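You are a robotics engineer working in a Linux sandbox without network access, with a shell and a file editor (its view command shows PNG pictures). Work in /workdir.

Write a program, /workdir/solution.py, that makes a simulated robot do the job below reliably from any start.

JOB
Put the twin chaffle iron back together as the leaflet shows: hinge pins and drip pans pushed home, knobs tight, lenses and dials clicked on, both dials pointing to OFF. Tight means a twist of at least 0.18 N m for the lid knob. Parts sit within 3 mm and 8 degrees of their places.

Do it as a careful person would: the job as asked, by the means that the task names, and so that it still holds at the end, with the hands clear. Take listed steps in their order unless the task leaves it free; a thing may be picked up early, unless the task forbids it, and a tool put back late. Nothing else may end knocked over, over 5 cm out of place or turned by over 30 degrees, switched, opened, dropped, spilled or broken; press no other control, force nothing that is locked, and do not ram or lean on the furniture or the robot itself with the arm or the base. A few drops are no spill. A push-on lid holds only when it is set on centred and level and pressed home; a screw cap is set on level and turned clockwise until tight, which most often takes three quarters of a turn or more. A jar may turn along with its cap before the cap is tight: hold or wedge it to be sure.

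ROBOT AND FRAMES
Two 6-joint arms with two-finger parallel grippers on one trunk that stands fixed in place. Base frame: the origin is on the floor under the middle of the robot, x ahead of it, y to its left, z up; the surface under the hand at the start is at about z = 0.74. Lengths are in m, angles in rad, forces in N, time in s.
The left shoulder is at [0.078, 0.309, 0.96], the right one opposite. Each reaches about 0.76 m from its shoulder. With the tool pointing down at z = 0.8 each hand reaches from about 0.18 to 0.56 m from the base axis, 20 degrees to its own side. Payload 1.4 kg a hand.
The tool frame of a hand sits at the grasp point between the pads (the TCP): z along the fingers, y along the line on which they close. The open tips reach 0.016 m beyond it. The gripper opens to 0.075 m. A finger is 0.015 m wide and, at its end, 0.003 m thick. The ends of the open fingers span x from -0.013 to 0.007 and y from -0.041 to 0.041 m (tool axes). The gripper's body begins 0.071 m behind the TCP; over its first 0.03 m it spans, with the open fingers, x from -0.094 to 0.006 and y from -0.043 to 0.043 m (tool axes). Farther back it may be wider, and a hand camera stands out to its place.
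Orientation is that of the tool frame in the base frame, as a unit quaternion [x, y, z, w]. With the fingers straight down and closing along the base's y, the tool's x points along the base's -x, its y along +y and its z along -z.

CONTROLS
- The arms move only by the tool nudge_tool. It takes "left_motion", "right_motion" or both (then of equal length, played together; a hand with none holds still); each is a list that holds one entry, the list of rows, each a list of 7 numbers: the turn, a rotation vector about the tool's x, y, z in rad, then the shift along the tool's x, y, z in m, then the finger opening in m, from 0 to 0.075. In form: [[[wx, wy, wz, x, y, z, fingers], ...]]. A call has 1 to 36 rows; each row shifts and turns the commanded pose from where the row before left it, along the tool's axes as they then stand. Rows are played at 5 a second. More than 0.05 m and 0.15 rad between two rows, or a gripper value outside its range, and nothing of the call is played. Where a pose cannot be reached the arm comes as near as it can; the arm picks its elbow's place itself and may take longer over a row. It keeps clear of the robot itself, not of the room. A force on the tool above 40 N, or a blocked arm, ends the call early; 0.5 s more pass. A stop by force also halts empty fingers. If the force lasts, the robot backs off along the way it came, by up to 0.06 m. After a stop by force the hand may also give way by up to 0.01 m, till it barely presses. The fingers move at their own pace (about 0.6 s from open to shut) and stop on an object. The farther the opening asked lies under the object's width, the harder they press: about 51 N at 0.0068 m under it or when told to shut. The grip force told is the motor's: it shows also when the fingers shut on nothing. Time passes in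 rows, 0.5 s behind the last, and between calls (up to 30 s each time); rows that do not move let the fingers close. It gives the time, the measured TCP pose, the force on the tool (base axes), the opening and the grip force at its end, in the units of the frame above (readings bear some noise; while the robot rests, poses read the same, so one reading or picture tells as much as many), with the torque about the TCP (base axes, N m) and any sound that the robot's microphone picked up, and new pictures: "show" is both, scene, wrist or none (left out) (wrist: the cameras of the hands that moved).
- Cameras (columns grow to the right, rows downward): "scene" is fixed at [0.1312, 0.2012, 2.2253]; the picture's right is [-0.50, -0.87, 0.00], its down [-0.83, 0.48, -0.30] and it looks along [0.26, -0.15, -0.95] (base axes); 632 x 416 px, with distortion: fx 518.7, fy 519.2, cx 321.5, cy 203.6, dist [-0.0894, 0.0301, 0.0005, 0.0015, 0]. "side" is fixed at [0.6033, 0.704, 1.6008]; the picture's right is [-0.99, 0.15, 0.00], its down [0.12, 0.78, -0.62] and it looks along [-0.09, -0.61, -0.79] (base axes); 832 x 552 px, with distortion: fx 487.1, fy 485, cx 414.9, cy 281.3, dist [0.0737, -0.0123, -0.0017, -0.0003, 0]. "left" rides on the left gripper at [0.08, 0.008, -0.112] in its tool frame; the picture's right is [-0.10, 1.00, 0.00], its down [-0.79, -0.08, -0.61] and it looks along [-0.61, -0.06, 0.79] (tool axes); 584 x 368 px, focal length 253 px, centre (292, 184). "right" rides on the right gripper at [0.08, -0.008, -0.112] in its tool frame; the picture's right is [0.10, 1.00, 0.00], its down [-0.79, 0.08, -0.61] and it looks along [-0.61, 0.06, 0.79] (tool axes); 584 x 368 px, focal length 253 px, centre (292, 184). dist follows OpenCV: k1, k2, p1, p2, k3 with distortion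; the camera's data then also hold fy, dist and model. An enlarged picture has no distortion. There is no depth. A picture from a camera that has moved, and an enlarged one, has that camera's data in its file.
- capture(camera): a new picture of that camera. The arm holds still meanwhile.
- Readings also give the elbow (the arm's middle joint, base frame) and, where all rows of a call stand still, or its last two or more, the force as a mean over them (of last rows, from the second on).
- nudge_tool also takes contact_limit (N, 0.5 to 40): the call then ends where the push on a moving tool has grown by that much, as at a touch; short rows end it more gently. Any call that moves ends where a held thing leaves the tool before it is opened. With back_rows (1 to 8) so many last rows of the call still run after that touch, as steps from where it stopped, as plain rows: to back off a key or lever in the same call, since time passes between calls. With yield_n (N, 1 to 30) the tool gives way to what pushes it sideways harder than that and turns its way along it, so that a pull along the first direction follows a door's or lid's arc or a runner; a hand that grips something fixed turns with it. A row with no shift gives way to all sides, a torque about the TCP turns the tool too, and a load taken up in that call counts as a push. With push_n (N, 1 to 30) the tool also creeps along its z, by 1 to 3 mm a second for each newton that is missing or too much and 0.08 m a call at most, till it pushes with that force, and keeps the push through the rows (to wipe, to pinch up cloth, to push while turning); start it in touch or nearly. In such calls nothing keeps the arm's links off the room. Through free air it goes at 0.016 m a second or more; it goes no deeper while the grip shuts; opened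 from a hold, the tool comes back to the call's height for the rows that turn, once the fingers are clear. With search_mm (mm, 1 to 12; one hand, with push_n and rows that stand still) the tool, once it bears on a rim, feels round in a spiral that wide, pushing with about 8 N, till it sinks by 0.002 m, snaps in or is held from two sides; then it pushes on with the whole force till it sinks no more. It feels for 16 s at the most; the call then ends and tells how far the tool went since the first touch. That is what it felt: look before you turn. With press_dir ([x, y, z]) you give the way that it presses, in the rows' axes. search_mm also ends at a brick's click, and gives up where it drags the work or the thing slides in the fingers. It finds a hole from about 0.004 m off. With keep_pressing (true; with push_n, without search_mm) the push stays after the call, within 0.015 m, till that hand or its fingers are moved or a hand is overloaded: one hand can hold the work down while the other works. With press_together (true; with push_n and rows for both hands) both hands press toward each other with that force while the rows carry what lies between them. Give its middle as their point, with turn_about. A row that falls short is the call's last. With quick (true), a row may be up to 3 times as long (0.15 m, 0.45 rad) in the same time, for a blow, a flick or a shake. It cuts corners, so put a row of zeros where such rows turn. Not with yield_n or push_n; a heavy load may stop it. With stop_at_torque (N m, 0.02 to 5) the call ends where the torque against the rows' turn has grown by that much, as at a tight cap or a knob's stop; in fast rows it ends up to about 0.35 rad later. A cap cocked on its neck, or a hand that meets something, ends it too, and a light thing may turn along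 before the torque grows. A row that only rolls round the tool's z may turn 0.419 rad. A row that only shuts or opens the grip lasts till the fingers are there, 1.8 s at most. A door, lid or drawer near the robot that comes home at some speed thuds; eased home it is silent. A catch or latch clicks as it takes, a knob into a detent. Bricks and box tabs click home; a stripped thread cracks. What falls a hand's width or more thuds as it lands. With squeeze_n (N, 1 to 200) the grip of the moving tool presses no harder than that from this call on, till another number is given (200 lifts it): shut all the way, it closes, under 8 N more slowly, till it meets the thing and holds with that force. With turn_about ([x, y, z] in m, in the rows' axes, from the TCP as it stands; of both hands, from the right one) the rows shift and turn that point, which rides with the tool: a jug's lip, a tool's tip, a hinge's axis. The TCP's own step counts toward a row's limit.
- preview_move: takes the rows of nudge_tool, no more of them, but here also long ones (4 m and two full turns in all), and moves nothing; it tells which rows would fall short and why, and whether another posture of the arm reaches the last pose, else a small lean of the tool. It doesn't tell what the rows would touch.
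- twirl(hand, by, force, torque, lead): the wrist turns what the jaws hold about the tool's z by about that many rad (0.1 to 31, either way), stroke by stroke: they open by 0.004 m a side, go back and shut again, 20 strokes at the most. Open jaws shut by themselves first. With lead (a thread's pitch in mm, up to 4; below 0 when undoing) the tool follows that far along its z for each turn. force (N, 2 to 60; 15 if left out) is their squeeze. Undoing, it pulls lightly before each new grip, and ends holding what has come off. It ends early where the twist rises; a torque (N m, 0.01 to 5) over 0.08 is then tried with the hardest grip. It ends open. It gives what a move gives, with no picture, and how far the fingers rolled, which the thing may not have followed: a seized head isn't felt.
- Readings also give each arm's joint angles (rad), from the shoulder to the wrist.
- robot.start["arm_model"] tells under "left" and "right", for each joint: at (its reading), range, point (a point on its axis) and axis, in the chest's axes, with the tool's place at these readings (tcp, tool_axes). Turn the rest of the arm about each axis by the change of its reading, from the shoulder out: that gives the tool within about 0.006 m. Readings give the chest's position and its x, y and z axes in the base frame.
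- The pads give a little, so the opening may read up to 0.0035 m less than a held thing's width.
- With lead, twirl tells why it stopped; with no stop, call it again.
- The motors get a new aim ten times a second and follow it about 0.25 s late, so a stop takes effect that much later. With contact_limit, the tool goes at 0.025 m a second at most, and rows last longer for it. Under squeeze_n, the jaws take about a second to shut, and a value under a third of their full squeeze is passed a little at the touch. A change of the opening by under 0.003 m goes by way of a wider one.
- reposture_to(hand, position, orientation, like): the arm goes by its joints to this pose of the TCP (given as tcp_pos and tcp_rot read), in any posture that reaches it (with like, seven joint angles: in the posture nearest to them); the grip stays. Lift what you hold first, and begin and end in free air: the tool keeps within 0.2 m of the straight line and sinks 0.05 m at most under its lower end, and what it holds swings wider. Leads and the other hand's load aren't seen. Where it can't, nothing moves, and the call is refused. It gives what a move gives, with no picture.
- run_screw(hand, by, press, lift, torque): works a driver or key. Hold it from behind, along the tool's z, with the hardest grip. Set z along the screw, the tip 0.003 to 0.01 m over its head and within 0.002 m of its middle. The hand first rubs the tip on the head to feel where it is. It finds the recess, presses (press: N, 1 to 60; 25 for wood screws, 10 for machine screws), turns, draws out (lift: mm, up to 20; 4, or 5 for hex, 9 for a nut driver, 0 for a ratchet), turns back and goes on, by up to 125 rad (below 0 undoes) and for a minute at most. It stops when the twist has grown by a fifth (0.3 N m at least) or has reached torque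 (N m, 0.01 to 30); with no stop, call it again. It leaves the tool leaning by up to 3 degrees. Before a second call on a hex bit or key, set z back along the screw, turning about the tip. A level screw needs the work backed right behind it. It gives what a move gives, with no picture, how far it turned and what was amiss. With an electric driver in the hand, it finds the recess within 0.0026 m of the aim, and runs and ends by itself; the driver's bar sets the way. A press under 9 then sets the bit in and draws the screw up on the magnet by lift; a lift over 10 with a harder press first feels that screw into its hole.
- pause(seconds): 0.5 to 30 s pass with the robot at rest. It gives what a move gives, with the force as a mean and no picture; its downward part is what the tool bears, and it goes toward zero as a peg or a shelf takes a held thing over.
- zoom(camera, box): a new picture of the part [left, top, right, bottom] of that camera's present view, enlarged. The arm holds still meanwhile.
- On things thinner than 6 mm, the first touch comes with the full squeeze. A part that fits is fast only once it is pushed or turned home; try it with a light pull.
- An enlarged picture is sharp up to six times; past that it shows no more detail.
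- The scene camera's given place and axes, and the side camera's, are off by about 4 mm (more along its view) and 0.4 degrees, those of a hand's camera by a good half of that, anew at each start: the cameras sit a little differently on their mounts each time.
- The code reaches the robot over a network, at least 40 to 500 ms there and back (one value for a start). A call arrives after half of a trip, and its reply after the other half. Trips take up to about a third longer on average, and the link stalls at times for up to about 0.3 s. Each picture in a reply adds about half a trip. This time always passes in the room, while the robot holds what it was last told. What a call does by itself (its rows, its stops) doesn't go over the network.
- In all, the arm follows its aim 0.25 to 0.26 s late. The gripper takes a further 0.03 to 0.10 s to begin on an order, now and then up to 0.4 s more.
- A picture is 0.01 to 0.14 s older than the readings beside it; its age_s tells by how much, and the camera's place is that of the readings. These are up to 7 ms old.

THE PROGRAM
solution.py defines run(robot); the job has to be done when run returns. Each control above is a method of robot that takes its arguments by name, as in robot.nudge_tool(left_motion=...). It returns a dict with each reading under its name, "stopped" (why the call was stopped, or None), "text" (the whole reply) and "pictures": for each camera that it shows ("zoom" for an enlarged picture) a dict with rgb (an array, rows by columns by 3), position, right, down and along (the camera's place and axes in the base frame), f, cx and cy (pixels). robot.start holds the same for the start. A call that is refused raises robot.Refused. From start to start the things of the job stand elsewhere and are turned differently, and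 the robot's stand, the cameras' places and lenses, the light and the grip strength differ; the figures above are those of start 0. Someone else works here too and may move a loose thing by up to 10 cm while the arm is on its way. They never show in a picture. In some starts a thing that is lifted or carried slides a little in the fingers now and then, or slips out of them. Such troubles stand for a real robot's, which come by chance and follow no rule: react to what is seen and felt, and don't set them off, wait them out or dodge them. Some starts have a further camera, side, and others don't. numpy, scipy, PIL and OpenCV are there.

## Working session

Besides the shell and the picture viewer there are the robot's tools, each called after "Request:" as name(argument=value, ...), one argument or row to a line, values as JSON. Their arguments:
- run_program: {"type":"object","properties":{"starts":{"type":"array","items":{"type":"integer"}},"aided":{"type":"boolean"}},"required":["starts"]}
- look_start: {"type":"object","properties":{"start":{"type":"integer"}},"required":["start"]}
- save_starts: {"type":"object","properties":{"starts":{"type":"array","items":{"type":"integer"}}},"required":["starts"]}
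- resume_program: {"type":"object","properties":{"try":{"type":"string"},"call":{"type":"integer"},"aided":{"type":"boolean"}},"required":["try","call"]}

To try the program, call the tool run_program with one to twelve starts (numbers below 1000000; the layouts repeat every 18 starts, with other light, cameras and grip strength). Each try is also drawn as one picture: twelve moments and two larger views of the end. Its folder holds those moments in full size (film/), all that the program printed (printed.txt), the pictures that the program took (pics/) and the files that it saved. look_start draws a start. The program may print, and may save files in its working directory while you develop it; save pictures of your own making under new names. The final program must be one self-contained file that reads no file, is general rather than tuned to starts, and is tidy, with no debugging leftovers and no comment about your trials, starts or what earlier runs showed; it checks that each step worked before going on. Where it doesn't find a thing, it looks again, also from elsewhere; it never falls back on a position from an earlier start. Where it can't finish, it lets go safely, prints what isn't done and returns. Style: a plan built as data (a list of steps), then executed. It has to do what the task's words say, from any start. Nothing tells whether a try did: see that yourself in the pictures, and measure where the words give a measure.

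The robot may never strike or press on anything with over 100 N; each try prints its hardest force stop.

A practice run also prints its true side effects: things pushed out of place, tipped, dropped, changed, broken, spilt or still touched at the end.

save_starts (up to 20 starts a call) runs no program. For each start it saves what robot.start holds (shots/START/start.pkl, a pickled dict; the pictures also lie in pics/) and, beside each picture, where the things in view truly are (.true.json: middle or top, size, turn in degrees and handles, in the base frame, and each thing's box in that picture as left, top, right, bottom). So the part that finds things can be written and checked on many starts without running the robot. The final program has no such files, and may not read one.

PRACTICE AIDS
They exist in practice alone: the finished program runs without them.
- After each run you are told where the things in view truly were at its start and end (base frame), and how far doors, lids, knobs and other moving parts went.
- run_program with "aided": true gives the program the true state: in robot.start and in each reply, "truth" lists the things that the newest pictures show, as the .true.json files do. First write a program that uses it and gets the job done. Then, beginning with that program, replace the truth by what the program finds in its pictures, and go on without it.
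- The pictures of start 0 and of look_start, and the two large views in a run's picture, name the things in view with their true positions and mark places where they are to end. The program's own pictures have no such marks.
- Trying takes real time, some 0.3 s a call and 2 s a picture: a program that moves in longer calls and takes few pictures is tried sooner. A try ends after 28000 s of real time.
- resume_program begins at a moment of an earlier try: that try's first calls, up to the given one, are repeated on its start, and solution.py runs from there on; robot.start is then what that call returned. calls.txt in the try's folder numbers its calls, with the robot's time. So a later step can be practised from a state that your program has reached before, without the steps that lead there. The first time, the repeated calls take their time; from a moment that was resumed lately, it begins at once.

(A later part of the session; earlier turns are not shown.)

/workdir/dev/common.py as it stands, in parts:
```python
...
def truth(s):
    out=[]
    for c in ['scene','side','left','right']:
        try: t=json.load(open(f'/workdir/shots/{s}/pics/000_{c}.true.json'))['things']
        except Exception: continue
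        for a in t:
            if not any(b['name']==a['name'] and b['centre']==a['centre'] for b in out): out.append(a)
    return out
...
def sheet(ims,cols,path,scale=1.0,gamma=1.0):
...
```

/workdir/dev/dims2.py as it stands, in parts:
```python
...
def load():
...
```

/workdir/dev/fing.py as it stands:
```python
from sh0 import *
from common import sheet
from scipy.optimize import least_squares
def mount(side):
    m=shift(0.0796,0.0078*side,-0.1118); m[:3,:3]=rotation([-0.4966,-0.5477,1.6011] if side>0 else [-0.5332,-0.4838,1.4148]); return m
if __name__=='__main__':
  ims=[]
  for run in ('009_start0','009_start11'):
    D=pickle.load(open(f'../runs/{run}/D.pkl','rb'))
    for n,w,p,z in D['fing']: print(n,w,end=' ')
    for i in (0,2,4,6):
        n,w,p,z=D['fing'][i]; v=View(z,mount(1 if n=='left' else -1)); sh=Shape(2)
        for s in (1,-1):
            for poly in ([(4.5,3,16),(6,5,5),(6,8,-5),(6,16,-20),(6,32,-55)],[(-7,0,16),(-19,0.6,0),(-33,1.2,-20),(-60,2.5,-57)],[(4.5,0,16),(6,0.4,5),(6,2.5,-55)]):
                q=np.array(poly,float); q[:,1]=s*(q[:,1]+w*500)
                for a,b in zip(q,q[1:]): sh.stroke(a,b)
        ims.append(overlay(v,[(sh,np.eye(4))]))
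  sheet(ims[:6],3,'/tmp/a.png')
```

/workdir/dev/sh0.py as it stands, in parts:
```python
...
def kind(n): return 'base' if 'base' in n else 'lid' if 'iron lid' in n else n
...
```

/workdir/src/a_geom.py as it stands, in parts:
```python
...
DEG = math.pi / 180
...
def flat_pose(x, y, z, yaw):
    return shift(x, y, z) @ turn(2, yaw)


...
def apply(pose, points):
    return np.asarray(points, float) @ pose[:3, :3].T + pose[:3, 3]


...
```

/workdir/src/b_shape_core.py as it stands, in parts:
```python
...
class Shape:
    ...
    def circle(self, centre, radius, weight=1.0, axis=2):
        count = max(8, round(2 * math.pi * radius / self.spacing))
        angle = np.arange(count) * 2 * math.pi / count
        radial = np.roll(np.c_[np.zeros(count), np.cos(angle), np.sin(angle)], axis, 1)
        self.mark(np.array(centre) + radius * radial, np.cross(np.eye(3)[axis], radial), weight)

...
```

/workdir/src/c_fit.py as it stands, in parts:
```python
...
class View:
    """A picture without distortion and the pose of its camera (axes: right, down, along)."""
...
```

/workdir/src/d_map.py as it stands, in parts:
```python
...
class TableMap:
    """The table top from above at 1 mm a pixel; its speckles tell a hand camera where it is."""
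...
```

```bash
cd /workdir; cat src/e_arm.py dev/sh0.py dev/common.py
```

```text
# ---------------------------------------------------------------- one arm

STIFFNESS = np.array([80.0, 80.0, 80.0, 10.0, 10.0, 10.0])
WIDE = 0.075


def quaternion_turn(quaternion):
    x, y, z, w = quaternion
    return rotation(unit([x, y, z]) * 2 * math.atan2(math.sqrt(x * x + y * y + z * z), w))


def turn_quaternion(matrix):
    vector = rotation_vector(matrix)
    angle = np.linalg.norm(vector)
    return [*(unit(vector) * math.sin(angle / 2)), math.cos(angle / 2)]


def weight_torques(side, joints):
    """Rough torques (N m) that the arm's own weight puts on its joints."""
    pose, points, axes = chain(side, joints)
    masses = np.array([0.0, 1.3, 1.0, 0.45, 0.4, 0.65])
    middles = np.vstack([(points[:4] + points[1:5]) / 2, points[4] + np.outer((0.02, 0.08), pose[:3, 2])])
    beyond = np.cumsum(masses[::-1])[::-1]
    moment = np.cumsum((middles * masses[:, None])[::-1], 0)[::-1] - points * beyond[:, None]
    return 9.81 * (moment[:, 0] * axes[:, 1] - moment[:, 1] * axes[:, 0])


class Calibration:
    """Where the tool truly is for given joint readings: a Kalman filter over the arm's hidden errors.

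    The state holds, for each joint, an offset, a sag under weight, a scale error, play and a passing
    error, and then the errors of the arm's foot and of the tool's seat.
    """
    MIDDLE = np.array([0.0, 0.4, 1.6, 0.7, 1.57, 0.0])
    PASSING, FOOT, SEAT = slice(24, 30), slice(30, 36), slice(36, 42)
    DRIFT = np.array([1.0, 1.0, 1.0, 1.8, 1.8, 1.8]) * 1e-3

    def __init__(self, side):
        self.side, self.state = side, np.zeros(42)
        self.state[6:24] = np.array([0, 0.7, 0, 5, 5, 0, 0, -1, 0, 0, -5, 0, -2.3, -0.5, -0.2, -0.3, -0.7, -0.4]) * 1e-3
        self.cover = np.diag(np.r_[[0.03] * 6, 0, 1e-3, 2e-3, 5e-3, 4e-3, 2e-3, [4e-3] * 6, [6e-4] * 6,
                                   self.DRIFT, [6e-3] * 3, 6e-3, 0.015, 6e-3, [2e-3] * 3, [5e-3] * 3] ** 2)

    def terms(self, joints, way):
        return np.hstack([np.diag(t) for t in (np.ones(6), weight_torques(self.side, joints),
                                                joints - self.MIDDLE, way, np.ones(6))])

    def ends(self):
        foot = shift(shoulder(self.side))
        return twisted(foot, self.state[self.FOOT]) @ inverse(foot), twisted(np.eye(4), self.state[self.SEAT])

    def tool(self, joints, way):
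        """The true tool pose and how it changes with the state."""
        terms, (foot, seat) = self.terms(joints, way), self.ends()
        pose, points, axes = chain(self.side, joints + terms @ self.state[:30])
        slope = np.hstack([jacobian(points, axes, pose[:3, 3]) @ terms, carry_twist(pose[:3, 3] - shoulder(self.side)),
                           np.kron(np.eye(2), pose[:3, :3])])
        return foot @ pose @ seat, slope

    def rough_joints(self, poses):
        """Joint readings for an array of true tool poses, good enough to judge reach."""
        foot, seat = self.ends()
        offset = self.terms(self.MIDDLE, np.zeros(6)) @ self.state[:30]
        return solve_joints(self.side, inverse(foot) @ poses @ inverse(seat)) - offset

    def joints(self, pose, way):
        foot, seat = self.ends()
        true = solve_joints(self.side, inverse(foot) @ pose @ inverse(seat))
        if np.isnan(true).any():
            raise Setback("a pose is out of reach")
        joints = true
        for _ in range(2):
            joints = true - self.terms(joints, way) @ self.state[:30]
        return joints

    def moved(self, distance):
        """The passing errors are forgotten as the joints move on."""
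        keep = np.ones(42)
        keep[self.PASSING] = 0.9 * math.exp(-distance / 0.4)
        self.state *= keep
        self.cover *= np.outer(keep, keep)
        self.cover[self.PASSING, self.PASSING] += np.diag(self.DRIFT ** 2 * (1 - keep[self.PASSING] ** 2))

    def update(self, joints, way, seen, info):
        """Takes in a tool pose that was seen with this information matrix."""
        before = self.state.copy()
        for _ in range(3):
            pose, slope = self.tool(joints, way)
            gain = self.cover @ slope.T @ np.linalg.solve(info @ slope @ self.cover @ slope.T + np.eye(6), info)
            self.state = before + gain @ (twist_between(pose, seen) + slope @ (self.state - before))
        self.cover -= gain @ slope @ self.cover
        self.cover = 0.5 * (self.cover + self.cover.T) + np.diag(np.r_[[2e-4] * 6, np.zeros(36)] ** 2)


class Arm:
    """Moves one arm in true poses, allowing for its hidden errors, soft joints and friction."""

    def __init__(self, robot, name):
        self.robot, self.name, self.side = robot, name, 1 if name == "left" else -1
        self.calibration = Calibration(self.side)
        self.friction, self.sag = np.array([5.0, 14.0, 6.0, 6.0, 6.0, 6.0]) * 1e-3, np.zeros(6)
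        self.way, self.opening, self.joints = np.zeros(6), WIDE, None
        self.read(robot.start)
        self.aim, self.in_step = self.joints.copy(), False
        self.mount = inverse(chain(self.side, self.joints)[0]) @ given_pose(robot.start["pictures"][name])

    def read(self, reply):
        pose = shift(np.array(reply[self.name + "_tcp_pos"], float))
        pose[:3, :3] = quaternion_turn(reply[self.name + "_tcp_rot"])
        joints = np.array(reply[self.name + "_joint angles"], float)[[0, 1, 3, 4, 5, 6]]
        rough, points, axes = chain(self.side, joints)
        slope, trust = jacobian(points, axes, rough[:3, 3]), np.array([100, 100, 100, 2, 2, 2.0])
        joints += np.linalg.solve(slope.T * trust @ slope + np.eye(6), slope.T * trust @ twist_between(rough, pose))
        if self.joints is not None:
            self.calibration.moved(np.linalg.norm(joints - self.joints))
        self.joints, self.reply, self.width = joints, reply, float(reply[self.name + "_width"])

    @property
    def pose(self):
        return self.calibration.tool(self.joints, self.way)[0]

    def fall_in_step(self, joints):
        """Goes to these joint angles by an absolute move, after which the commanded pose is known."""
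        pose = chain(self.side, joints)[0]
        self.read(self.robot.reposture_to(hand=self.name, position=pose[:3, 3].tolist(),
                                          orientation=[float(v) for v in turn_quaternion(pose[:3, :3])],
                                          like=np.insert(joints, 2, 0.0).tolist()))
        self.aim, self.in_step = joints.copy(), True

    def play(self, aims, opening=None, **options):
        """Plays commanded joint angles, a row each; a stop of any kind is a setback."""
        self.opening = self.opening if opening is None else float(np.clip(opening, 0, WIDE))
        rows, last, before = [], self.aim, chain(self.side, self.aim)[0]
        for aim in aims:
            step = np.abs(aim - last)
            size = twist_between(before, chain(self.side, aim)[0])
            count = math.ceil(max(np.linalg.norm(size[:3]) / 0.044, np.linalg.norm(size[3:]) / 0.135, step.max() / 0.25, 1))
            for share in np.arange(1, count + 1) / count:
                pose = chain(self.side, last + share * (aim - last))[0]
                change = inverse(before) @ pose
                rows.append([*rotation_vector(change[:3, :3]).tolist(), *change[:3, 3].tolist(), self.opening])
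                before = pose
            last = aim
        sounds = ""
        for first in range(0, len(rows), 36):
            more = options if first + 36 >= len(rows) else {}
            self.read(self.robot.nudge_tool(**{self.name + "_motion": [rows[first:first + 36]]}, **more))
            sounds += self.reply["text"]
            if self.reply["stopped"]:
                self.aim, self.in_step = self.joints.copy(), False
                raise Setback(f"the {self.name} arm was stopped: {self.reply['stopped']}")
        self.aim = last
        return sounds

    def yielding(self, joints, wrench, at):
        """How far the commanded joints must lead to put this force and torque on a point (in tool axes)."""
        pose, points, axes = chain(self.side, joints)
        return jacobian(points, axes, apply(pose, at)).T @ wrench / STIFFNESS

    def follow(self, path, wrenches=None, at=(0, 0, 0), **options):
        """Follows true joint readings, leading each joint by its friction in the way that it goes."""
        aims, reached, lead = [], self.joints.copy(), np.zeros(6)
        for i, joints in enumerate(path):
            going = np.abs(joints - reached) > 8e-4
            lead = np.where(going, np.sign(joints - reached), lead)
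            self.way = np.clip(self.way + going * (joints - reached) / 2e-3, -1, 1)
            reached = np.where(going, joints, reached)
            push = 0 if wrenches is None else self.yielding(joints, wrenches[i], at)
            aims.append(reached + self.sag + lead * self.friction + push)
        self.lead = lead
        return self.play(aims, **options)

    def route(self, poses):
        """Joint readings for true tool poses that are to be passed in this order."""
        path, way, last = [], self.way, self.joints
        for pose in poses:
            way = np.clip(way + (self.calibration.joints(pose, way) - last) / 2e-3, -1, 1)
            last = self.calibration.joints(pose, way)
            path.append(last)
        return path
import sys; 
exec(''.join(open('/workdir/src/'+f).read() for f in ('a_geom.py','b_shape_core.py','c_fit.py','d_map.py','e_arm.py')))
import pickle
from PIL import Image
np.set_printoptions(precision=3,suppress=True,linewidth=170)
class P(dict):
    __getattr__=dict.__getitem__
def base(d):
    s=Shape(4)
    s.block((-148,148),(-106,106),(0,d.H))
    for a,b in (((-145,-d.by),(145,-d.by)),((-145,d.by),(145,d.by)),((-d.bx,-103),(-d.bx,103)),((d.bx,-103),(d.bx,103))):
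        s.barrel((*a,d.bz),(*b,d.bz),2.0)
    for g in (-1,1):
        x=g*d.wx
        s.tube(x,d.wy,d.wi,d.wo,d.H,d.wh)
        s.circle((x,d.wy,d.wh),d.wo); s.circle((x,d.wy,d.wh),d.wc); s.circle((x,d.wy,d.wl),d.wi)
        s.tube(x,d.wy,0,d.br,d.H,d.bl)
        s.circle((x,d.wy,d.H),d.br);s.circle((x,d.wy,d.bl),d.br);s.circle((x,d.wy,d.bh),d.bc)
        for k in (-1,1):
            s.frame(s.prism(1,[(d.H,x+k*d.ci),(d.cl,x+k*d.ci),(d.ch,x+k*d.cc),(d.ch,x+k*d.co),(d.H,x+k*d.co)],d.c0,d.c1))
            s.circle((x+k*d.ci,d.hy,d.hz),d.hr,axis=0); s.circle((x+k*d.co,d.hy,d.hz),d.hr2,axis=0)
            s.frame(s.prism(1,[(d.H,x+k*d.fi),(d.fl,x+k*d.fi),(d.fh,x+k*d.fc),(d.fh,x+k*d.fo),(d.H,x+k*d.fo)],d.f0,d.f1))
            s.stroke((g*d.sx+k*d.sw,-106.1,0),(g*d.sx+k*d.sw,-106.1,d.sh))
        s.stroke((g*d.sx-d.sw,-106.1,d.sh),(g*d.sx+d.sw,-106.1,d.sh))
        for px,py in ((d.p1,d.py),(d.p2,d.py2)):
            s.barrel((g*px,py,d.H),(g*px,py,d.ph),d.pr)
    return s
def ring(d):
    s=Shape(2)
    s.tube(0,0,d.ri+1,d.ro-1,0,d.h-1)
    s.rounded((0,0,d.h-d.f),d.ro-d.f,d.f);s.rounded((0,0,d.f0),d.ro-d.f0,d.f0)
    s.rounded((0,0,d.h-d.fi),d.ri+d.fi,-d.fi);s.rounded((0,0,d.fj),d.ri+d.fj,-d.fj)
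    return s
def lower(d):
    s=Shape(2.5)
    s.tube(0,0,0,d.ro,0,d.fl); s.tube(0,0,d.ri,d.ro,0,d.h)
    s.circle((0,0,d.h),d.ro);s.circle((0,0,d.h),d.ri);s.circle((0,0,0),d.ro)
    s.frame(s.block((-d.hw,d.hw),(-d.h1,-d.h0),(d.hl,d.hh)))
    s.frame(s.block((-d.nw,d.nw),(-d.h0,-d.ro+1),(d.nl,d.nh)))
    return s
def upper(d):
    s=Shape(2.5)
    s.tube(0,0,0,d.ro,d.z0,d.z1); s.circle((0,0,d.z0),d.ro); s.circle((0,0,d.z1),d.ro)
    s.tube(0,0,d.ki,d.ko,d.z1,d.kh); s.circle((0,0,d.kh),d.ki); s.circle((0,0,d.kh),d.ko); s.circle((0,0,d.z1),d.ko,0.5); s.circle((0,0,d.z1),d.ki,0.5)
    s.tube(0,0,0,d.hr,d.z1,d.hh); s.circle((0,0,d.hh),d.hr); s.circle((0,0,d.z1),d.hr); s.barrel((0,0,d.z1),(0,0,d.hh),d.hr)
    s.tube(0,0,0,d.sr,d.hh,47); s.barrel((0,0,d.hh),(0,0,46),d.sr); s.circle((0,0,d.sh),d.sr-0.8); s.circle((0,0,d.hh),d.sr)
    s.frame(s.block((-d.tw,d.tw),(d.ro-1,d.t1),(d.tl,d.th)))
    return s
def lid(d):
    s=Shape(2.5)
    s.tube(0,0,0,d.ro,0,d.z1); s.tube(0,0,0,d.ro-d.f,0,d.top)
    s.circle((0,0,0),d.ro); s.rounded((0,0,d.z1),d.ro-d.f,d.f)
    for r in (d.r1,d.r2,d.r3):
        s.circle((0,0,d.rz),r-d.rw); s.circle((0,0,d.rz),r+d.rw)
    s.tube(0,0,0,d.br,d.top,d.bh-1); s.circle((0,0,d.bh),d.bc); s.circle((0,0,d.top),d.br); s.barrel((0,0,d.top),(0,0,d.bh-1),d.br); s.circle((0,0,d.bh),d.hr)
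    s.frame(s.block((-d.lw,d.lw),(d.ro-2,d.l1),(d.ll,d.lh)))
    for k in (-1,1): s.circle((k*d.lw,d.hy,d.hz),d.hr2,axis=0)
    return s
def pin(d):
    s=Shape(1.5)
    hexa=[(d.af/math.cos(math.pi/6)*math.cos(k*math.pi/3),8+d.af/math.cos(math.pi/6)*math.sin(k*math.pi/3)) for k in range(6)]
    s.frame(s.prism(0,hexa,d.x0,d.x1))
    s.barrel((d.x1+1,0,8),(d.x2,0,8),d.r); s.barrel((d.x2,0,8),(d.x3,0,8),d.r,d.r2); s.stroke((d.x3,-1,8),(d.x3,1,8))
    return s
def pan(d):
    s=Shape(2.5)
    s.frame(s.block((-d.pw,d.pw),(d.p0,d.p1),(0,d.ph)))
    s.frame(s.block((-d.hw,d.hw),(d.h0,d.p0),(d.hl,d.hh)))
    s.block((-d.tw,d.tw),(d.p1,d.t1),(0,d.th))
    for z in (d.tl,d.th):
        for k in (-1,1): s.stroke((k*d.tw,d.p1+4,z),(k*d.tw,d.t1-4,z))
        s.stroke((-d.tw+4,d.t1,z),(d.tw-4,d.t1,z))
    return s
def can(d):
    s=Shape(1.2)
    s.tube(0,0,0,d.r,0,d.h); s.circle((0,0,0),d.r); s.circle((0,0,d.h),d.r2); s.barrel((0,0,0),(0,0,d.h),d.r)
    return s
DIMS={'base':(base,P(H=24,bx=146,by=104,bz=22,wx=74,wy=13,wi=53,wo=60,wc=56,wh=40,wl=37,br=19,bl=30,bh=32,bc=17.5,ci=11,co=19,cc=15,cl=76,ch=82,c0=78,c1=104,hy=91,hz=64,hr=3.5,hr2=4.5,fi=9,fo=13,fc=12,fl=36,fh=42,f0=-67,f1=-51,sx=74,sw=29,sh=16,p1=120,p2=28,py=-83,py2=-83,ph=31,pr=2.7)),
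 'heating ring':(ring,P(ri=20,ro=29,h=9,f=2.5,f0=1,fi=2.5,fj=1)),
 'lower waffle plate':(lower,P(ro=52,ri=48,h=12,fl=5,hw=8,h1=88,h0=62,hl=1,hh=17,nw=7,nl=3,nh=11)),
 'upper waffle plate':(upper,P(ro=52,z0=3,z1=9,ki=41,ko=45,kh=21,hr=11,hh=21,sr=3,sh=48,tw=10,t1=72,tl=4,th=9)),
 'lid':(lid,P(ro=59,z1=14,f=6,top=20,r1=29,r2=37,r3=45,rw=1,rz=20.5,br=17,bc=16,bh=31,hr=4,lw=10,l1=86,ll=1,lh=20,hy=78,hz=11,hr2=4)),
 'hinge pin':(pin,P(af=8,x0=-31,x1=-11,x2=23,x3=31,r=3,r2=1)),
 'drip pan':(pan,P(pw=33,p0=-22,p1=-18,ph=20,hw=9,h0=-42,hl=2,hh=18,tw=28,t1=42,th=14,tl=1)),
 'lid knob':(can,P(r=15,r2=15,h=19)),'heat dial':(can,P(r=15,r2=15,h=18)),'lamp lens':(can,P(r=8,r2=8,h=12))}
OFF={'lower waffle plate':18,'upper waffle plate':-10,'lid':-13.5}
def kind(n): return 'base' if 'base' in n else 'lid' if 'iron lid' in n else n
def tpose(t):
    return flat_pose(t['centre'][0],t['centre'][1],0.74,t['yaw']*DEG)@shift(0,OFF.get(kind(t['name']),0)*MM,0)
def overlay(view,items,scale=1,gamma=0.55,crop=None,others=()):
    im=(255*(view.rgb/255.)**gamma).astype(np.uint8)
    if scale!=1: im=cv2.resize(im,None,fx=scale,fy=scale,interpolation=cv2.INTER_CUBIC)
    allp=[]
    for sh,po in items:
        e=EdgeSet(view,sh,po,[i for i in items if i[1] is not po]+list(others))
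        for p,a in zip(e.pixels,e.along):
            p=(p+0.5)*scale-0.5; allp.append(p)
            cv2.line(im,tuple(np.round((p-a*1.5)*16).astype(int)),tuple(np.round((p+a*1.5)*16).astype(int)),(255,0,0),1,cv2.LINE_AA,4)
    if crop and allp:
        c=(np.min(allp,0)+np.max(allp,0))/2; h=crop//2
        x=int(np.clip(c[0]-h,0,max(0,im.shape[1]-crop))); y=int(np.clip(c[1]-h,0,max(0,im.shape[0]-crop))); im=im[y:y+crop,x:x+crop]
    return im
import pickle, json, numpy as np, cv2, glob
from PIL import Image
def load_start(s):
    return pickle.load(open(f'/workdir/shots/{s}/start.pkl','rb'))
def truth(s):
    out=[]
    for c in ['scene','side','left','right']:
        try: t=json.load(open(f'/workdir/shots/{s}/pics/000_{c}.true.json'))['things']
        except Exception: continue
        for a in t:
            if not any(b['name']==a['name'] and b['centre']==a['centre'] for b in out): out.append(a)
    return out
def project(p,P):
    P=np.asarray(P,float)-np.asarray(p['position'])
    x=P@np.asarray(p['right']); y=P@np.asarray(p['down']); z=P@np.asarray(p['along'])
    x=x/z;y=y/z
    if 'dist' in p:
        k1,k2,p1,p2,k3=p['dist']; r2=x*x+y*y
        g=1+k1*r2+k2*r2*r2+k3*r2**3
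        x,y=x*g+2*p1*x*y+p2*(r2+2*x*x), y*g+p1*(r2+2*y*y)+2*p2*x*y
    return np.stack([p['f']*x+p['cx'],p.get('fy',p['f'])*y+p['cy']],-1)
def rectify(p,z,x0,x1,y0,y1,res):
    xs=np.arange(x1,x0,-res); ys=np.arange(y1,y0,-res)
    X,Y=np.meshgrid(xs,ys,indexing='ij')
    uv=project(p,np.stack([X,Y,np.full_like(X,z)],-1)).astype(np.float32)
    return cv2.remap(p['rgb'],uv[...,0]-0.5,uv[...,1]-0.5,cv2.INTER_CUBIC)
def loadpic(path):
    p=json.load(open(path.replace('.png','.json')))
    p={k:(np.array(v) if isinstance(v,list) else v) for k,v in p.items()}
    p['rgb']=np.array(Image.open(path).convert('RGB'))
    return p
def sheet(ims,cols,path,scale=1.0,gamma=1.0):
    ims=[cv2.resize(i,None,fx=scale,fy=scale,interpolation=cv2.INTER_AREA) if scale!=1 else i for i in ims]
    H=max(i.shape[0] for i in ims); W=max(i.shape[1] for i in ims)
    rows=(len(ims)+cols-1)//cols
    o=np.zeros((rows*H,cols*W,3),np.uint8)
    for k,i in enumerate(ims):
        if i.ndim==2: i=np.dstack([i]*3)
        o[k//cols*H:k//cols*H+i.shape[0],k%cols*W:k%cols*W+i.shape[1]]=i
    if gamma!=1: o=(255*(o/255.)**gamma).astype(np.uint8)
    Image.fromarray(o).save(path)
```

```bash
cd /workdir; cat dev/e4.py dev/e5.py dev/e6.py; sed -n 1,92p dev/dims2.py | head -60; ls runs; ls start0 start0/pics
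```

```text
def tiles(pic,mmpp=1.0):
    H,W=pic['rgb'].shape[:2]
    X,Y=np.meshgrid(np.arange(0.16,0.9,0.02),np.arange(-0.70,0.66,0.02)); P=np.stack([X,Y,0*X+0.74],-1).reshape(-1,3)
    uv=project(pic,P); dep=np.median((P-pic['position'])@pic['along'])
    k=min(6,dep/pic['f']*1e3/mmpp)
    uv=uv[(uv[:,0]>0)&(uv[:,0]<W)&(uv[:,1]>0)&(uv[:,1]<H)]
    w,h=W/k,H/k; out=[]
    lo,hi=uv[:,1].min(),uv[:,1].max(); n=int(np.ceil((hi-lo)/(0.93*h)))
    for i in range(n):
        v=lo+(i+0.5)*(hi-lo)/n; row=uv[np.abs(uv[:,1]-v)<=(hi-lo)/n/2,0]
        m=int(np.ceil(np.ptp(row)/(0.95*w)))
        for j in range(m):
            u=row.min()+(j+0.5)*np.ptp(row)/m
            u=np.clip(u,w/2,W-w/2); vv=np.clip(v,h/2,H-h/2)
            out.append([int(round(x)) for x in (u-w/2,vv-h/2,u+w/2,vv+h/2)])
    return out,k,len(uv)/len(P)
def run(robot):
    L=Arm(robot,'left'); Rr=Arm(robot,'right')
    park(L); park(Rr)
    sc=robot.capture(camera='scene')['pictures']['scene']
    bx,k,share=tiles(sc)
    D={'scene':sc,'truth':robot.start.get('truth'),'start':robot.start,'mosaic':[robot.zoom(camera='scene',box=b)['pictures']['zoom'] for b in bx]}
    print(len(bx),round(k,2),round(share,2),'side' in robot.start['pictures'])
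    save('S',D)
import pickle
np.set_printoptions(precision=1,suppress=True,linewidth=170)
def jmove(A,pose,**kw):
    q=A.calibration.joints(pose,A.way); n=int(np.abs(q-A.joints).max()/0.09)+2
    s=0.5-0.5*np.cos(np.arange(1,n+1)/n*np.pi)
    return A.follow([A.joints+(q-A.joints)*t for t in s]+[q],**kw)
def run(robot):
    D={'fing':[],'slot':[],'log':[]}
    arms=[Arm(robot,n) for n in ('left','right')]
    for A in arms:
        A.fall_in_step(solve_joints(A.side,shift(0.45,A.side*0.42,0.88)@hand_turn(0,0)))
        for w in (0.075,0.05,0.025,0.0):
            A.play([A.aim]*5,opening=w,show='wrist')
            z=robot.zoom(camera=A.name,box=[146,110,438,294])['pictures']['zoom']
            D['fing'].append((A.name,A.width,A.reply['pictures'][A.name],z))
    t=robot.start['truth'][0]; B=flat_pose(*t['centre'][:2],0.74,t['yaw']*DEG)
    A=arms[0]; A.opening=WIDE
    for x,h,th in ((-0.074,0.075,42),(-0.03,0.09,42)):
        p=apply(B,[x,-0.12,h]); jmove(A,shift(p)@hand_turn(-0.5,th*DEG),show='wrist')
        pic=A.reply['pictures']['left']; v=View(pic); zs=[]
        for pt in ((-0.074,-0.106,0.02),(-0.028,-0.082,0.04)):
            u,w=np.clip(v.project(apply(B,pt))[0],(146,92),(438,276)).astype(int).tolist()
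            zs.append(robot.zoom(camera='left',box=[u-146,w-92,u+146,w+92])['pictures']['zoom'])
        D['slot'].append((pic,zs))
    rng=np.random.default_rng(0)
    for pos,hd,th in (((0.55,0.05,0.9),-0.4,30),((0.35,0.2,0.88),0.3,0),((0.60,-0.02,0.87),-0.5,44)):
        P0=shift(*pos)@hand_turn(hd,th*DEG)
        for size in [0]+[10,10,10,3,3,3,1.5,1.5,1.5]*2:
            d=unit(rng.normal(size=3))*size*MM; P=shift(d*(1 if d@(P0-A.pose)[:3,3]>0 else -1))@(P0 if size==0 else A.pose); q0=A.joints.copy()
            q=A.calibration.joints(P,A.way)
            if size==0: jmove(A,P)
            else: A.follow([q0+(q-q0)*0.5,q,q])
            D['log'].append((size,q0,q,A.aim.copy(),A.joints.copy(),twist_between(P,A.pose)))
    for size in (10,3,1.5):
        e=np.array([l[5][:3] for l in D['log'] if l[0]==size]); print(size,np.sqrt((e**2).mean(0))*1e3)
    pickle.dump(D,open('D.pkl','wb'))
import pickle
np.set_printoptions(precision=1,suppress=True,linewidth=170)
def jmove(A,pose,**kw):
    q=A.calibration.joints(pose,A.way); n=int(np.abs(q-A.joints).max()/0.09)+2
    s=0.5-0.5*np.cos(np.arange(1,n+1)/n*np.pi)
    return A.follow([A.joints+(q-A.joints)*t for t in s]+[q],**kw)
def run(robot):
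    L=[]
    A=Arm(robot,'left')
    A.fall_in_step(solve_joints(A.side,shift(0.45,A.side*0.42,0.88)@hand_turn(0,0)))
    rng=np.random.default_rng(0)
    band=np.array([5,14,-9,8,6,6])*1e-3
    for pi,(pos,hd,th) in enumerate((((0.55,0.05,0.88),-0.4,30),((0.42,0.2,0.86),0.3,10),((0.55,0.1,0.86),-0.4,40))):
        P0=shift(*pos)@hand_turn(hd,th*DEG); jmove(A,P0)
        for rep in range(6):
          for m in range(4):
            P=shift(unit(rng.normal(size=3))*7*MM)@P0; q=solve_joints(1,P); q0=A.joints.copy()
            if m==0:
                A.follow([q0+(q-q0)*0.5,q,q]); L.append((pi,'lead',q0,q,A.joints.copy()))
                A.play([A.aim]*8); L.append((pi,'lead+hold',q0,q,A.joints.copy())); continue
            if m==1: amp=np.repeat(np.array([1.7,-1.5,1.3,-1.1,0.9,-0.7]),2)
            if m==2: amp=np.linspace(2.5,0.6,12)*(-1)**np.arange(12)
            if m==3: amp=np.linspace(1.6,0.8,8)*(-1)**np.arange(8)
            A.play([q]+[q+a*band for a in amp]+[q]); L.append((pi,f'dith{m}',q0,q,A.joints.copy()))
        print('pose',pi,q)
        for k in ('lead','lead+hold','dith1','dith2','dith3'):
            E=np.array([l[4]-l[3] for l in L if l[:2]==(pi,k)])*1e3; C=np.array([twist_between(chain(1,l[3])[0],chain(1,l[4])[0])[:3] for l in L if l[:2]==(pi,k)])*1e3
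            print(k,E.mean(0),E.std(0),C.mean(0),C.std(0))
    pickle.dump(L,open('L.pkl','wb'))
from sh0 import *
from scipy.spatial import cKDTree
import re,os
def gripmask(v,px):
    # rough: drop what the open gripper covers
    u,w=px[:,0],px[:,1]
    m=np.zeros(v.size[::-1],np.uint8)
    cv2.fillPoly(m,[np.array([(215,140),(240,140),(242,290),(290,290),(290,265),(350,260),(348,135),(375,135),(505,270),(450,368),(160,368),(105,275)])],1)
    return m[np.clip(w.astype(int),0,367),np.clip(u.astype(int),0,583)]==0
def load():
    O=pickle.load(open('/tmp/dims1.pkl','rb')); S=[]
    for run in O:
        D=pickle.load(open(f'../runs/{run}/D.pkl','rb')); cams=[]
        vs=[View(p,O[run]['scene'].copy()) for p in D['szoom']+D['mosaic']]; cams.append(dict(views=vs,prior=vs[0].pose,cover=spread(2,0.1),t='scene'))
        vs=[View(p) for p in D['side']]; cams.append(dict(views=vs,prior=vs[0].pose,cover=spread(5,0.4),t='side'))
        for rgb,pose,c in O[run]['W']:
            cams.append(dict(views=[View(dict(rgb=rgb,f=253,cx=292,cy=184),pose)],prior=pose,cover=c*4,t='wrist'))
        S.append(dict(cams=cams,things=[dict(k=kind(t['name']),pose=tpose(t)) for t in D['truth']]))
    return S
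def bundle(S,kinds,gates,fixed=(),movecams=True,sd=2.0):
    idx={};n=0
    for k in kinds:
        for p in DIMS[k][1]: idx[k,p]=n;n+=1
    nd=n
    for s in S:
        for t in s['things']: t['i']=n;n+=3
        for c in s['cams']: c['i']=n;n+=6
    for gate in gates:
        H=np.eye(n)*1e-3; g=np.zeros(n); tot=hit=0
        for (k,p),i in idx.items(): H[i,i]+=1/(1e-4 if p in fixed or (k,p) in fixed else sd)**2
        shapes={k:DIMS[k][0](DIMS[k][1]) for k in DIMS}
        pert={(k,p):DIMS[k][0](P({**DIMS[k][1],p:DIMS[k][1][p]+1e-6})) for k,p in idx}
        for s in S:
            for t in s['things']: H[t['i']+np.arange(3),t['i']+np.arange(3)]+=1e3
            for c in s['cams']:
                sl=slice(c['i'],c['i']+6); K=np.linalg.inv(c['cover'])*(1 if movecams else 1e6); H[sl,sl]+=K
                if movecams: g[sl]-=K@twist_between(c['prior'],c['views'][0].pose)
                for t in s['things']:
                    if t['k'] not in kinds: continue
                    sh=shapes[t['k']]; J3=None
                    for v in c['views']:
                        px,dep=v.project(t['pose'][:3,3])
                        if t['k']!='base' and (not v.inside(px,-20) or dep<0.03 or v.focal/dep<750): continue
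                        e=EdgeSet(v,sh,t['pose'],[(shapes['base'],s['things'][0]['pose'])] if t['k']!='base' else [])
                        if len(e.pixels)<6: continue
                        per=np.maximum(v.focal/e.depth*MM,2.0)
                        off,st=e.steps(2.5*gate*per.mean())
                        tr=st*np.exp(-0.5*(off/(gate*per[:,None]))**2); ch=tr.argmax(1); r=np.arange(len(ch))
                        w=e.weight*tr[r,ch]*np.minimum(1,v.focal/e.depth/1500)**2; y=off[r,ch]
                        if c['t']=='wrist': w=w*gripmask(v,e.pixels)
                        hit+=tr[r,ch].sum(); tot+=len(r); w=w/(0.3*per)**2
                        eye=apply(inverse(t['pose']),v.pose[:3,3]); p0=sh.edges(eye)[0]
                        if J3 is None:
                            J3=[]
                            for p in DIMS[t['k']][1]:
                                p1=pert[t['k'],p].edges(eye)[0]; J3.append((p1-p0)/1e-6 if p1.shape==p0.shape else 0*p0)
                            J3=np.array(J3); tree=cKDTree(p0)
                        ii=tree.query(e.local)[1]; W=apply(t['pose'],e.local)
                        mo=np.einsum('ni,nij->nj',e.normal,v.motion(W))
                        Jd=np.einsum('nj,pnj->np',mo@t['pose'][:3,:3],J3[:,ii])
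002_start0
003_start0
004_start0
004_start4
005_start0
005_start1
005_start2
005_start3
006_start0
006_start1
006_start2
007_start18
007_start19
007_start20
007_start21
007_start22
007_start23
007_start24
007_start25
007_start26
008_start0
008_start11
008_start12
009_start0
009_start11
010_start2
start0:
pics

start0/pics:
000_left.json
000_left.png
000_right.json
000_right.png
000_scene.json
000_scene.png
000_side.json
000_side.png
```

View /workdir/start0/pics/000_side.png

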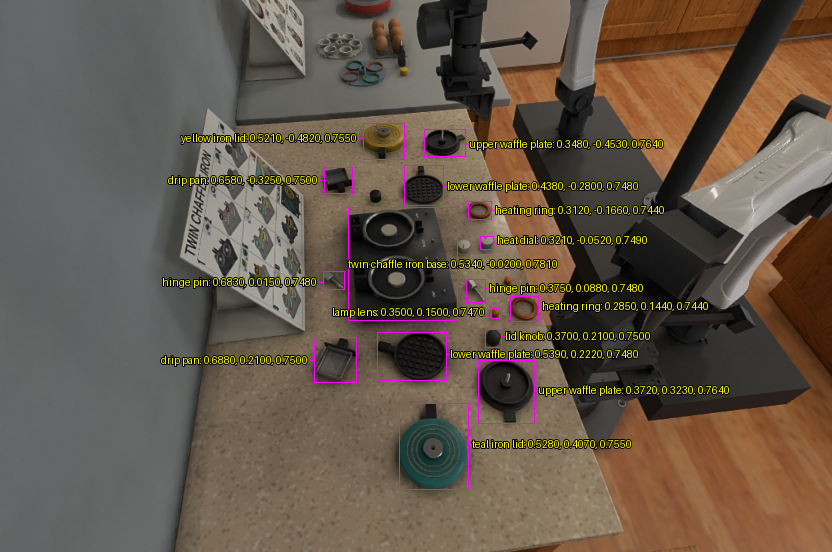

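```bash
cd /workdir/dev; cat > lay.py <<'E'
from sh0 import *
from common import *
ims=[]
for s in range(18):
    T=truth(s)
    im=np.full((370,620,3),255,np.uint8)
    def px(p): return (int(310-p[1]*450), int(400-p[0]*450))
    for side in (1,-1):
        cv2.circle(im,px((0.06,0.3*side)),int(0.49*450),(200,200,255),1); cv2.circle(im,px((0.06,0.3*side)),int(0.67*450),(255,200,200),1)
    for t in T:
        k=kind(t['name']); P=flat_pose(*t['centre'],t['yaw']*DEG); sz=np.array(t['size'])/2
        c=[px(apply(P,(a*sz[0],b*sz[1],0))) for a,b in ((-1,-1),(1,-1),(1,1),(-1,1))]
        col={'base':(0,0,0),'lid':(0,150,150),'drip pan':(100,100,255),'hinge pin':(255,0,255),'lower waffle plate':(0,160,0),'upper waffle plate':(200,100,0)}.get(k,(255,0,0))
        cv2.polylines(im,[np.array(c)],True,col,1)
        d={'base':(0,-1),'lid':(0,1),'drip pan':(0,-1),'hinge pin':(-1,0),'lower waffle plate':(0,-1),'upper waffle plate':(0,1)}.get(k)
        if d: cv2.circle(im,px(apply(P,(d[0]*sz[0],d[1]*sz[1],0))),3,col,-1)
    cv2.putText(im,f'{s} n={len(T)}',(5,20),0,0.6,(0,0,0),1)
    ims.append(im)
sheet(ims[:9],3,'/tmp/lay0.png'); sheet(ims[9:],3,'/tmp/lay1.png')
E
python lay.py; python -c "
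from common import *
T=truth(0)
for t in T: print(t)
" | cut -c1-230
```

```text
{'name': 'twin chaffle iron base', 'centre': [0.534, -0.02, 0.781], 'size': [0.296, 0.212, 0.082], 'yaw': -90.0, 'tilt': 0, 'foot_top_z': [0.74, 0.822], 'box': [261, 153, 382, 261]}
{'name': 'heating ring', 'centre': [0.285, 0.144, 0.744], 'size': [0.058, 0.058, 0.009], 'yaw': 142.0, 'tilt': 0, 'foot_top_z': [0.74, 0.749], 'box': [305, 298, 326, 319]}
{'name': 'lower waffle plate', 'centre': [0.539, 0.222, 0.748], 'size': [0.104, 0.14, 0.017], 'yaw': 67.0, 'tilt': 0, 'foot_top_z': [0.74, 0.757], 'box': [232, 222, 268, 269]}
{'name': 'upper waffle plate', 'centre': [0.372, 0.323, 0.764], 'size': [0.104, 0.124, 0.048], 'yaw': -7.0, 'tilt': 0, 'foot_top_z': [0.74, 0.788], 'box': [224, 293, 267, 331]}
{'name': 'teal iron lid', 'centre': [0.528, 0.407, 0.755], 'size': [0.118, 0.145, 0.031], 'yaw': 173.0, 'tilt': 0, 'foot_top_z': [0.74, 0.771], 'box': [170, 261, 219, 303]}
{'name': 'hinge pin', 'centre': [0.375, 0.088, 0.748], 'size': [0.062, 0.018, 0.016], 'yaw': 110.0, 'tilt': 0, 'foot_top_z': [0.74, 0.756], 'box': [310, 261, 326, 279]}
{'name': 'drip pan', 'centre': [0.688, 0.21, 0.75], 'size': [0.066, 0.084, 0.02], 'yaw': -26.0, 'tilt': 0, 'foot_top_z': [0.74, 0.76], 'box': [215, 190, 244, 212]}
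{'name': 'heating ring', 'centre': [0.312, -0.166, 0.744], 'size': [0.058, 0.058, 0.009], 'yaw': 93.0, 'tilt': 0, 'foot_top_z': [0.74, 0.749], 'box': [392, 236, 412, 256]}
{'name': 'lower waffle plate', 'centre': [0.438, -0.28, 0.748], 'size': [0.104, 0.14, 0.017], 'yaw': -4.0, 'tilt': 0, 'foot_top_z': [0.74, 0.757], 'box': [389, 178, 424, 211]}
{'name': 'upper waffle plate', 'centre': [0.348, -0.453, 0.764], 'size': [0.104, 0.124, 0.048], 'yaw': 109.0, 'tilt': 0, 'foot_top_z': [0.74, 0.788], 'box': [461, 187, 490, 204]}
{'name': 'yellow iron lid', 'centre': [0.521, -0.482, 0.755], 'size': [0.118, 0.145, 0.031], 'yaw': -10.0, 'tilt': 0, 'foot_top_z': [0.74, 0.771], 'box': [436, 121, 474, 143]}
{'name': 'hinge pin', 'centre': [0.683, 0.015, 0.748], 'size': [0.062, 0.018, 0.016], 'yaw': 127.0, 'tilt': 0, 'foot_top_z': [0.74, 0.756], 'box': [283, 162, 293, 181]}
{'name': 'drip pan', 'centre': [0.658, -0.325, 0.75], 'size': [0.066, 0.084, 0.02], 'yaw': -169.0, 'tilt': 0, 'foot_top_z': [0.74, 0.76], 'box': [373, 114, 401, 140]}
{'name': 'lid knob', 'centre': [0.37, 0.21, 0.75], 'size': [0.03, 0.03, 0.02], 'yaw': 142.0, 'tilt': 0, 'foot_top_z': [0.74, 0.76], 'box': [275, 288, 286, 299]}
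{'name': 'heat dial', 'centre': [0.321, -0.052, 0.749], 'size': [0.03, 0.03, 0.018], 'yaw': -154.0, 'tilt': 0, 'foot_top_z': [0.74, 0.758], 'box': [363, 257, 373, 269]}
{'name': 'lamp lens', 'centre': [0.35, 0.15, 0.747], 'size': [0.016, 0.016, 0.014], 'yaw': -93.0, 'tilt': 0, 'foot_top_z': [0.74, 0.754], 'box': [299, 286, 305, 292]}
```

View /tmp/lay0.png

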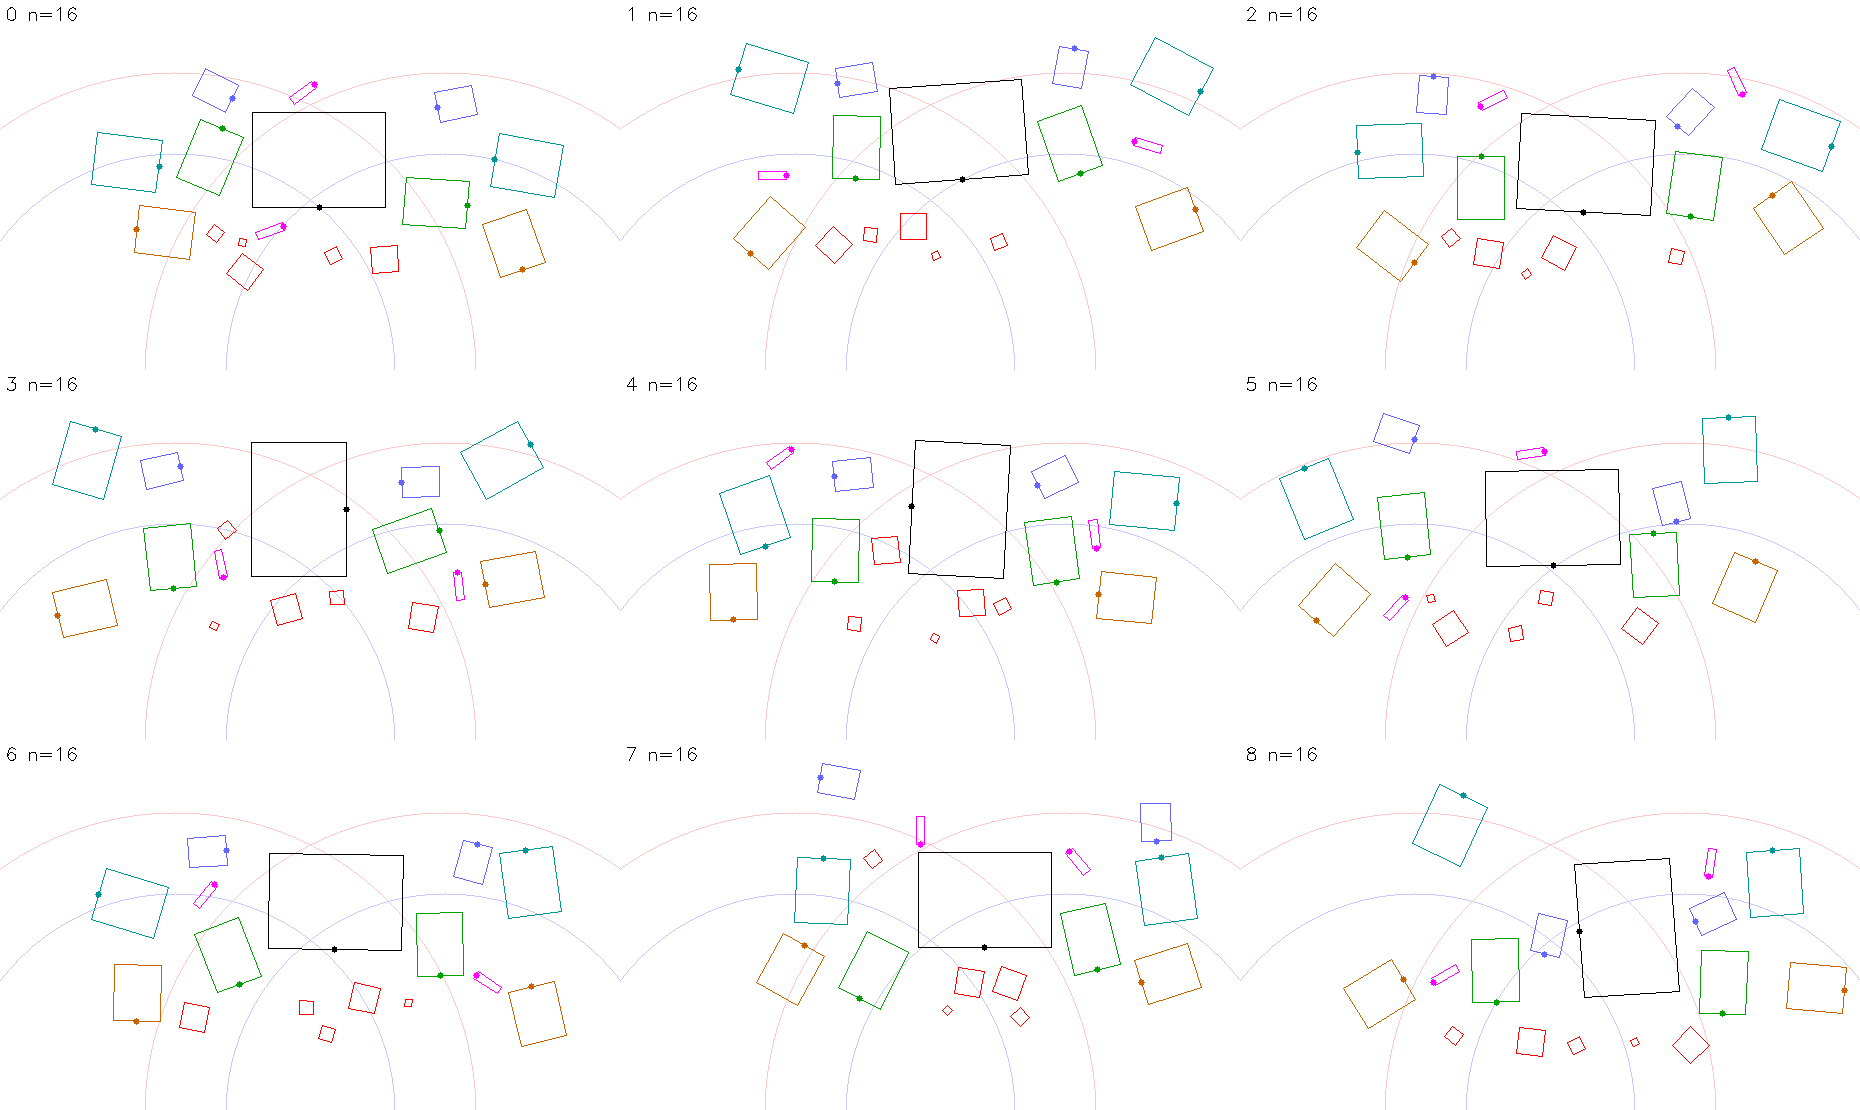

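```bash
cd /workdir/dev; cat fing2.py | head -45; cat > fl.py <<'E'
from sh0 import *
from common import sheet
ims=[]
for s in (19,21):
    D=pickle.load(open(f'../runs/007_start{s}/S.pkl','rb'))
    M=TableMap([View(p) for p in D['mosaic']])
    ims.append(np.ascontiguousarray(M.rgb.transpose(1,0,2)[::-1,::-1]))
    print(D['scene']['position'],len(D['mosaic']))
sheet(ims,1,'/tmp/a.png',gamma=0.8)
E
python fl.py
```

```text
from fing import *
from scipy.spatial import cKDTree
d=P(o0=2.8,o1=5.8,kz=-8,o2=19,ox0=5,ox1=6,ox2=6,bx0=-7,bx1=-33,bx2=-57,by0=0,by1=1.2,by2=2.5,tx=4.8,ty=0.1,ty1=0.2,fx=6)
def fingers(d,w):
    sh=Shape(1.5)
    for s in (1,-1):
        for poly in ([(d.ox0,d.o0,15),(d.ox1,d.o1,d.kz),(d.ox2,d.o2,-48)],[(d.tx-1,d.ty,16),(d.bx0,d.by0,16),(d.bx1,d.by1,-20),(d.bx2,d.by2,-52)],[(d.tx,0.6,16),(d.tx,2.2,16)]):
            q=np.array(poly,float); q[:,1]=s*(q[:,1]+w*500)
            for a,b in zip(q,q[1:]): sh.stroke(a,b)
    return sh
cams=[]
for run in ('009_start0','009_start11'):
    D=pickle.load(open(f'../runs/{run}/D.pkl','rb'))
    for k,sg in ((0,1),(4,-1)):
        vs=[(View(z,mount(sg)),round(w/0.025)*0.025) for n,w,p,z in D['fing'][k:k+3]]
        r=fit_pose([vs[0][0]],fingers(d,0.075),np.eye(4),spread(2,0.2)); print(r.pose[:3,3]*1e3,r.seen)
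        for v,_ in vs: v.pose=inverse(r.pose)@mount(sg)
        cams.append((mount(sg),vs))
keys=list(d); d0=np.array([d[k] for k in keys],float)
for gate in [1.5]*4+[1]*4+[0.5]*5+[0.3]*4:
    n=len(keys)+6*len(cams); H=np.zeros((n,n)); g=np.zeros(n); hit=tot=0
    for i,k in enumerate(keys): s=0.1 if k in('ox1','ty') else 3; H[i,i]=1/s**2; g[i]=-(d[k]-d0[i])/s**2
    for ci,(prior,vs) in enumerate(cams):
        sl=slice(len(keys)+6*ci,len(keys)+6*ci+6); K=np.linalg.inv(spread(1.5,0.2)); H[sl,sl]+=K; g[sl]-=K@twist_between(prior,vs[0][0].pose)
        for v,w in vs:
            sh=fingers(d,w); e=EdgeSet(v,sh,np.eye(4),[]); per=v.focal/e.depth*MM; off,st=e.steps(2.5*gate*per.mean())
            tr=st*np.exp(-0.5*(off/(gate*per[:,None]))**2); ch=tr.argmax(1); r=np.arange(len(ch)); wt=tr[r,ch]/(0.3*per)**2; y=off[r,ch]; hit+=tr[r,ch].sum(); tot+=len(r)
            p0=sh.marks[:,:3]; ii=cKDTree(p0).query(e.local)[1]
            J3=[]
            for k in keys:
                p1=fingers(P({**d,k:d[k]+1e-6}),w).marks[:,:3]; J3.append((p1-p0)/1e-6 if p1.shape==p0.shape else 0*p0)
            mo=np.einsum('ni,nij->nj',e.normal,v.motion(e.local))
            J=np.c_[np.einsum('nj,pnj->np',mo,np.array(J3)[:,ii]),-np.einsum('nj,njk->nk',mo,lever(e.local-v.pose[:3,3]))]; cols=np.r_[np.arange(len(keys)),np.arange(sl.start,sl.stop)]
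            H[np.ix_(cols,cols)]+=J.T@(J*wt[:,None]); g[cols]+=J.T@(wt*y)
    x=np.linalg.solve(H,g)
    for i,k in enumerate(keys): d[k]+=x[i]
    for ci,(prior,vs) in enumerate(cams):
        po=twisted(vs[0][0].pose,x[len(keys)+6*ci:][:6])
        for v,_ in vs: v.pose=po
print(hit/tot,' '.join(f'{p}={v:.2f}' for p,v in d.items()))
for prior,vs in cams:
    print(twist_between(prior,vs[0][0].pose)*1e3)
    for v,w in vs:
        po=v.pose; v.pose=prior; r=fit_pose([v],fingers(d,w),np.eye(4),spread(2,0.25)); v.pose=po; print('    ',w,(r.pose[:3,3]-(prior@inverse(po))[:3,3])*1e3,round(r.seen,2),np.sqrt(np.diag(r.cover))*1e3)
sheet([overlay(vs[i][0],[(fingers(d,vs[i][1]),np.eye(4))],2)[60:500,230:1000] for (_,vs),i in zip(cams,(0,2,1,0))],2,'/tmp/a.png')
[ 0.255 -0.318  1.923] 10
[ 0.234 -0.283  1.917] 7
```

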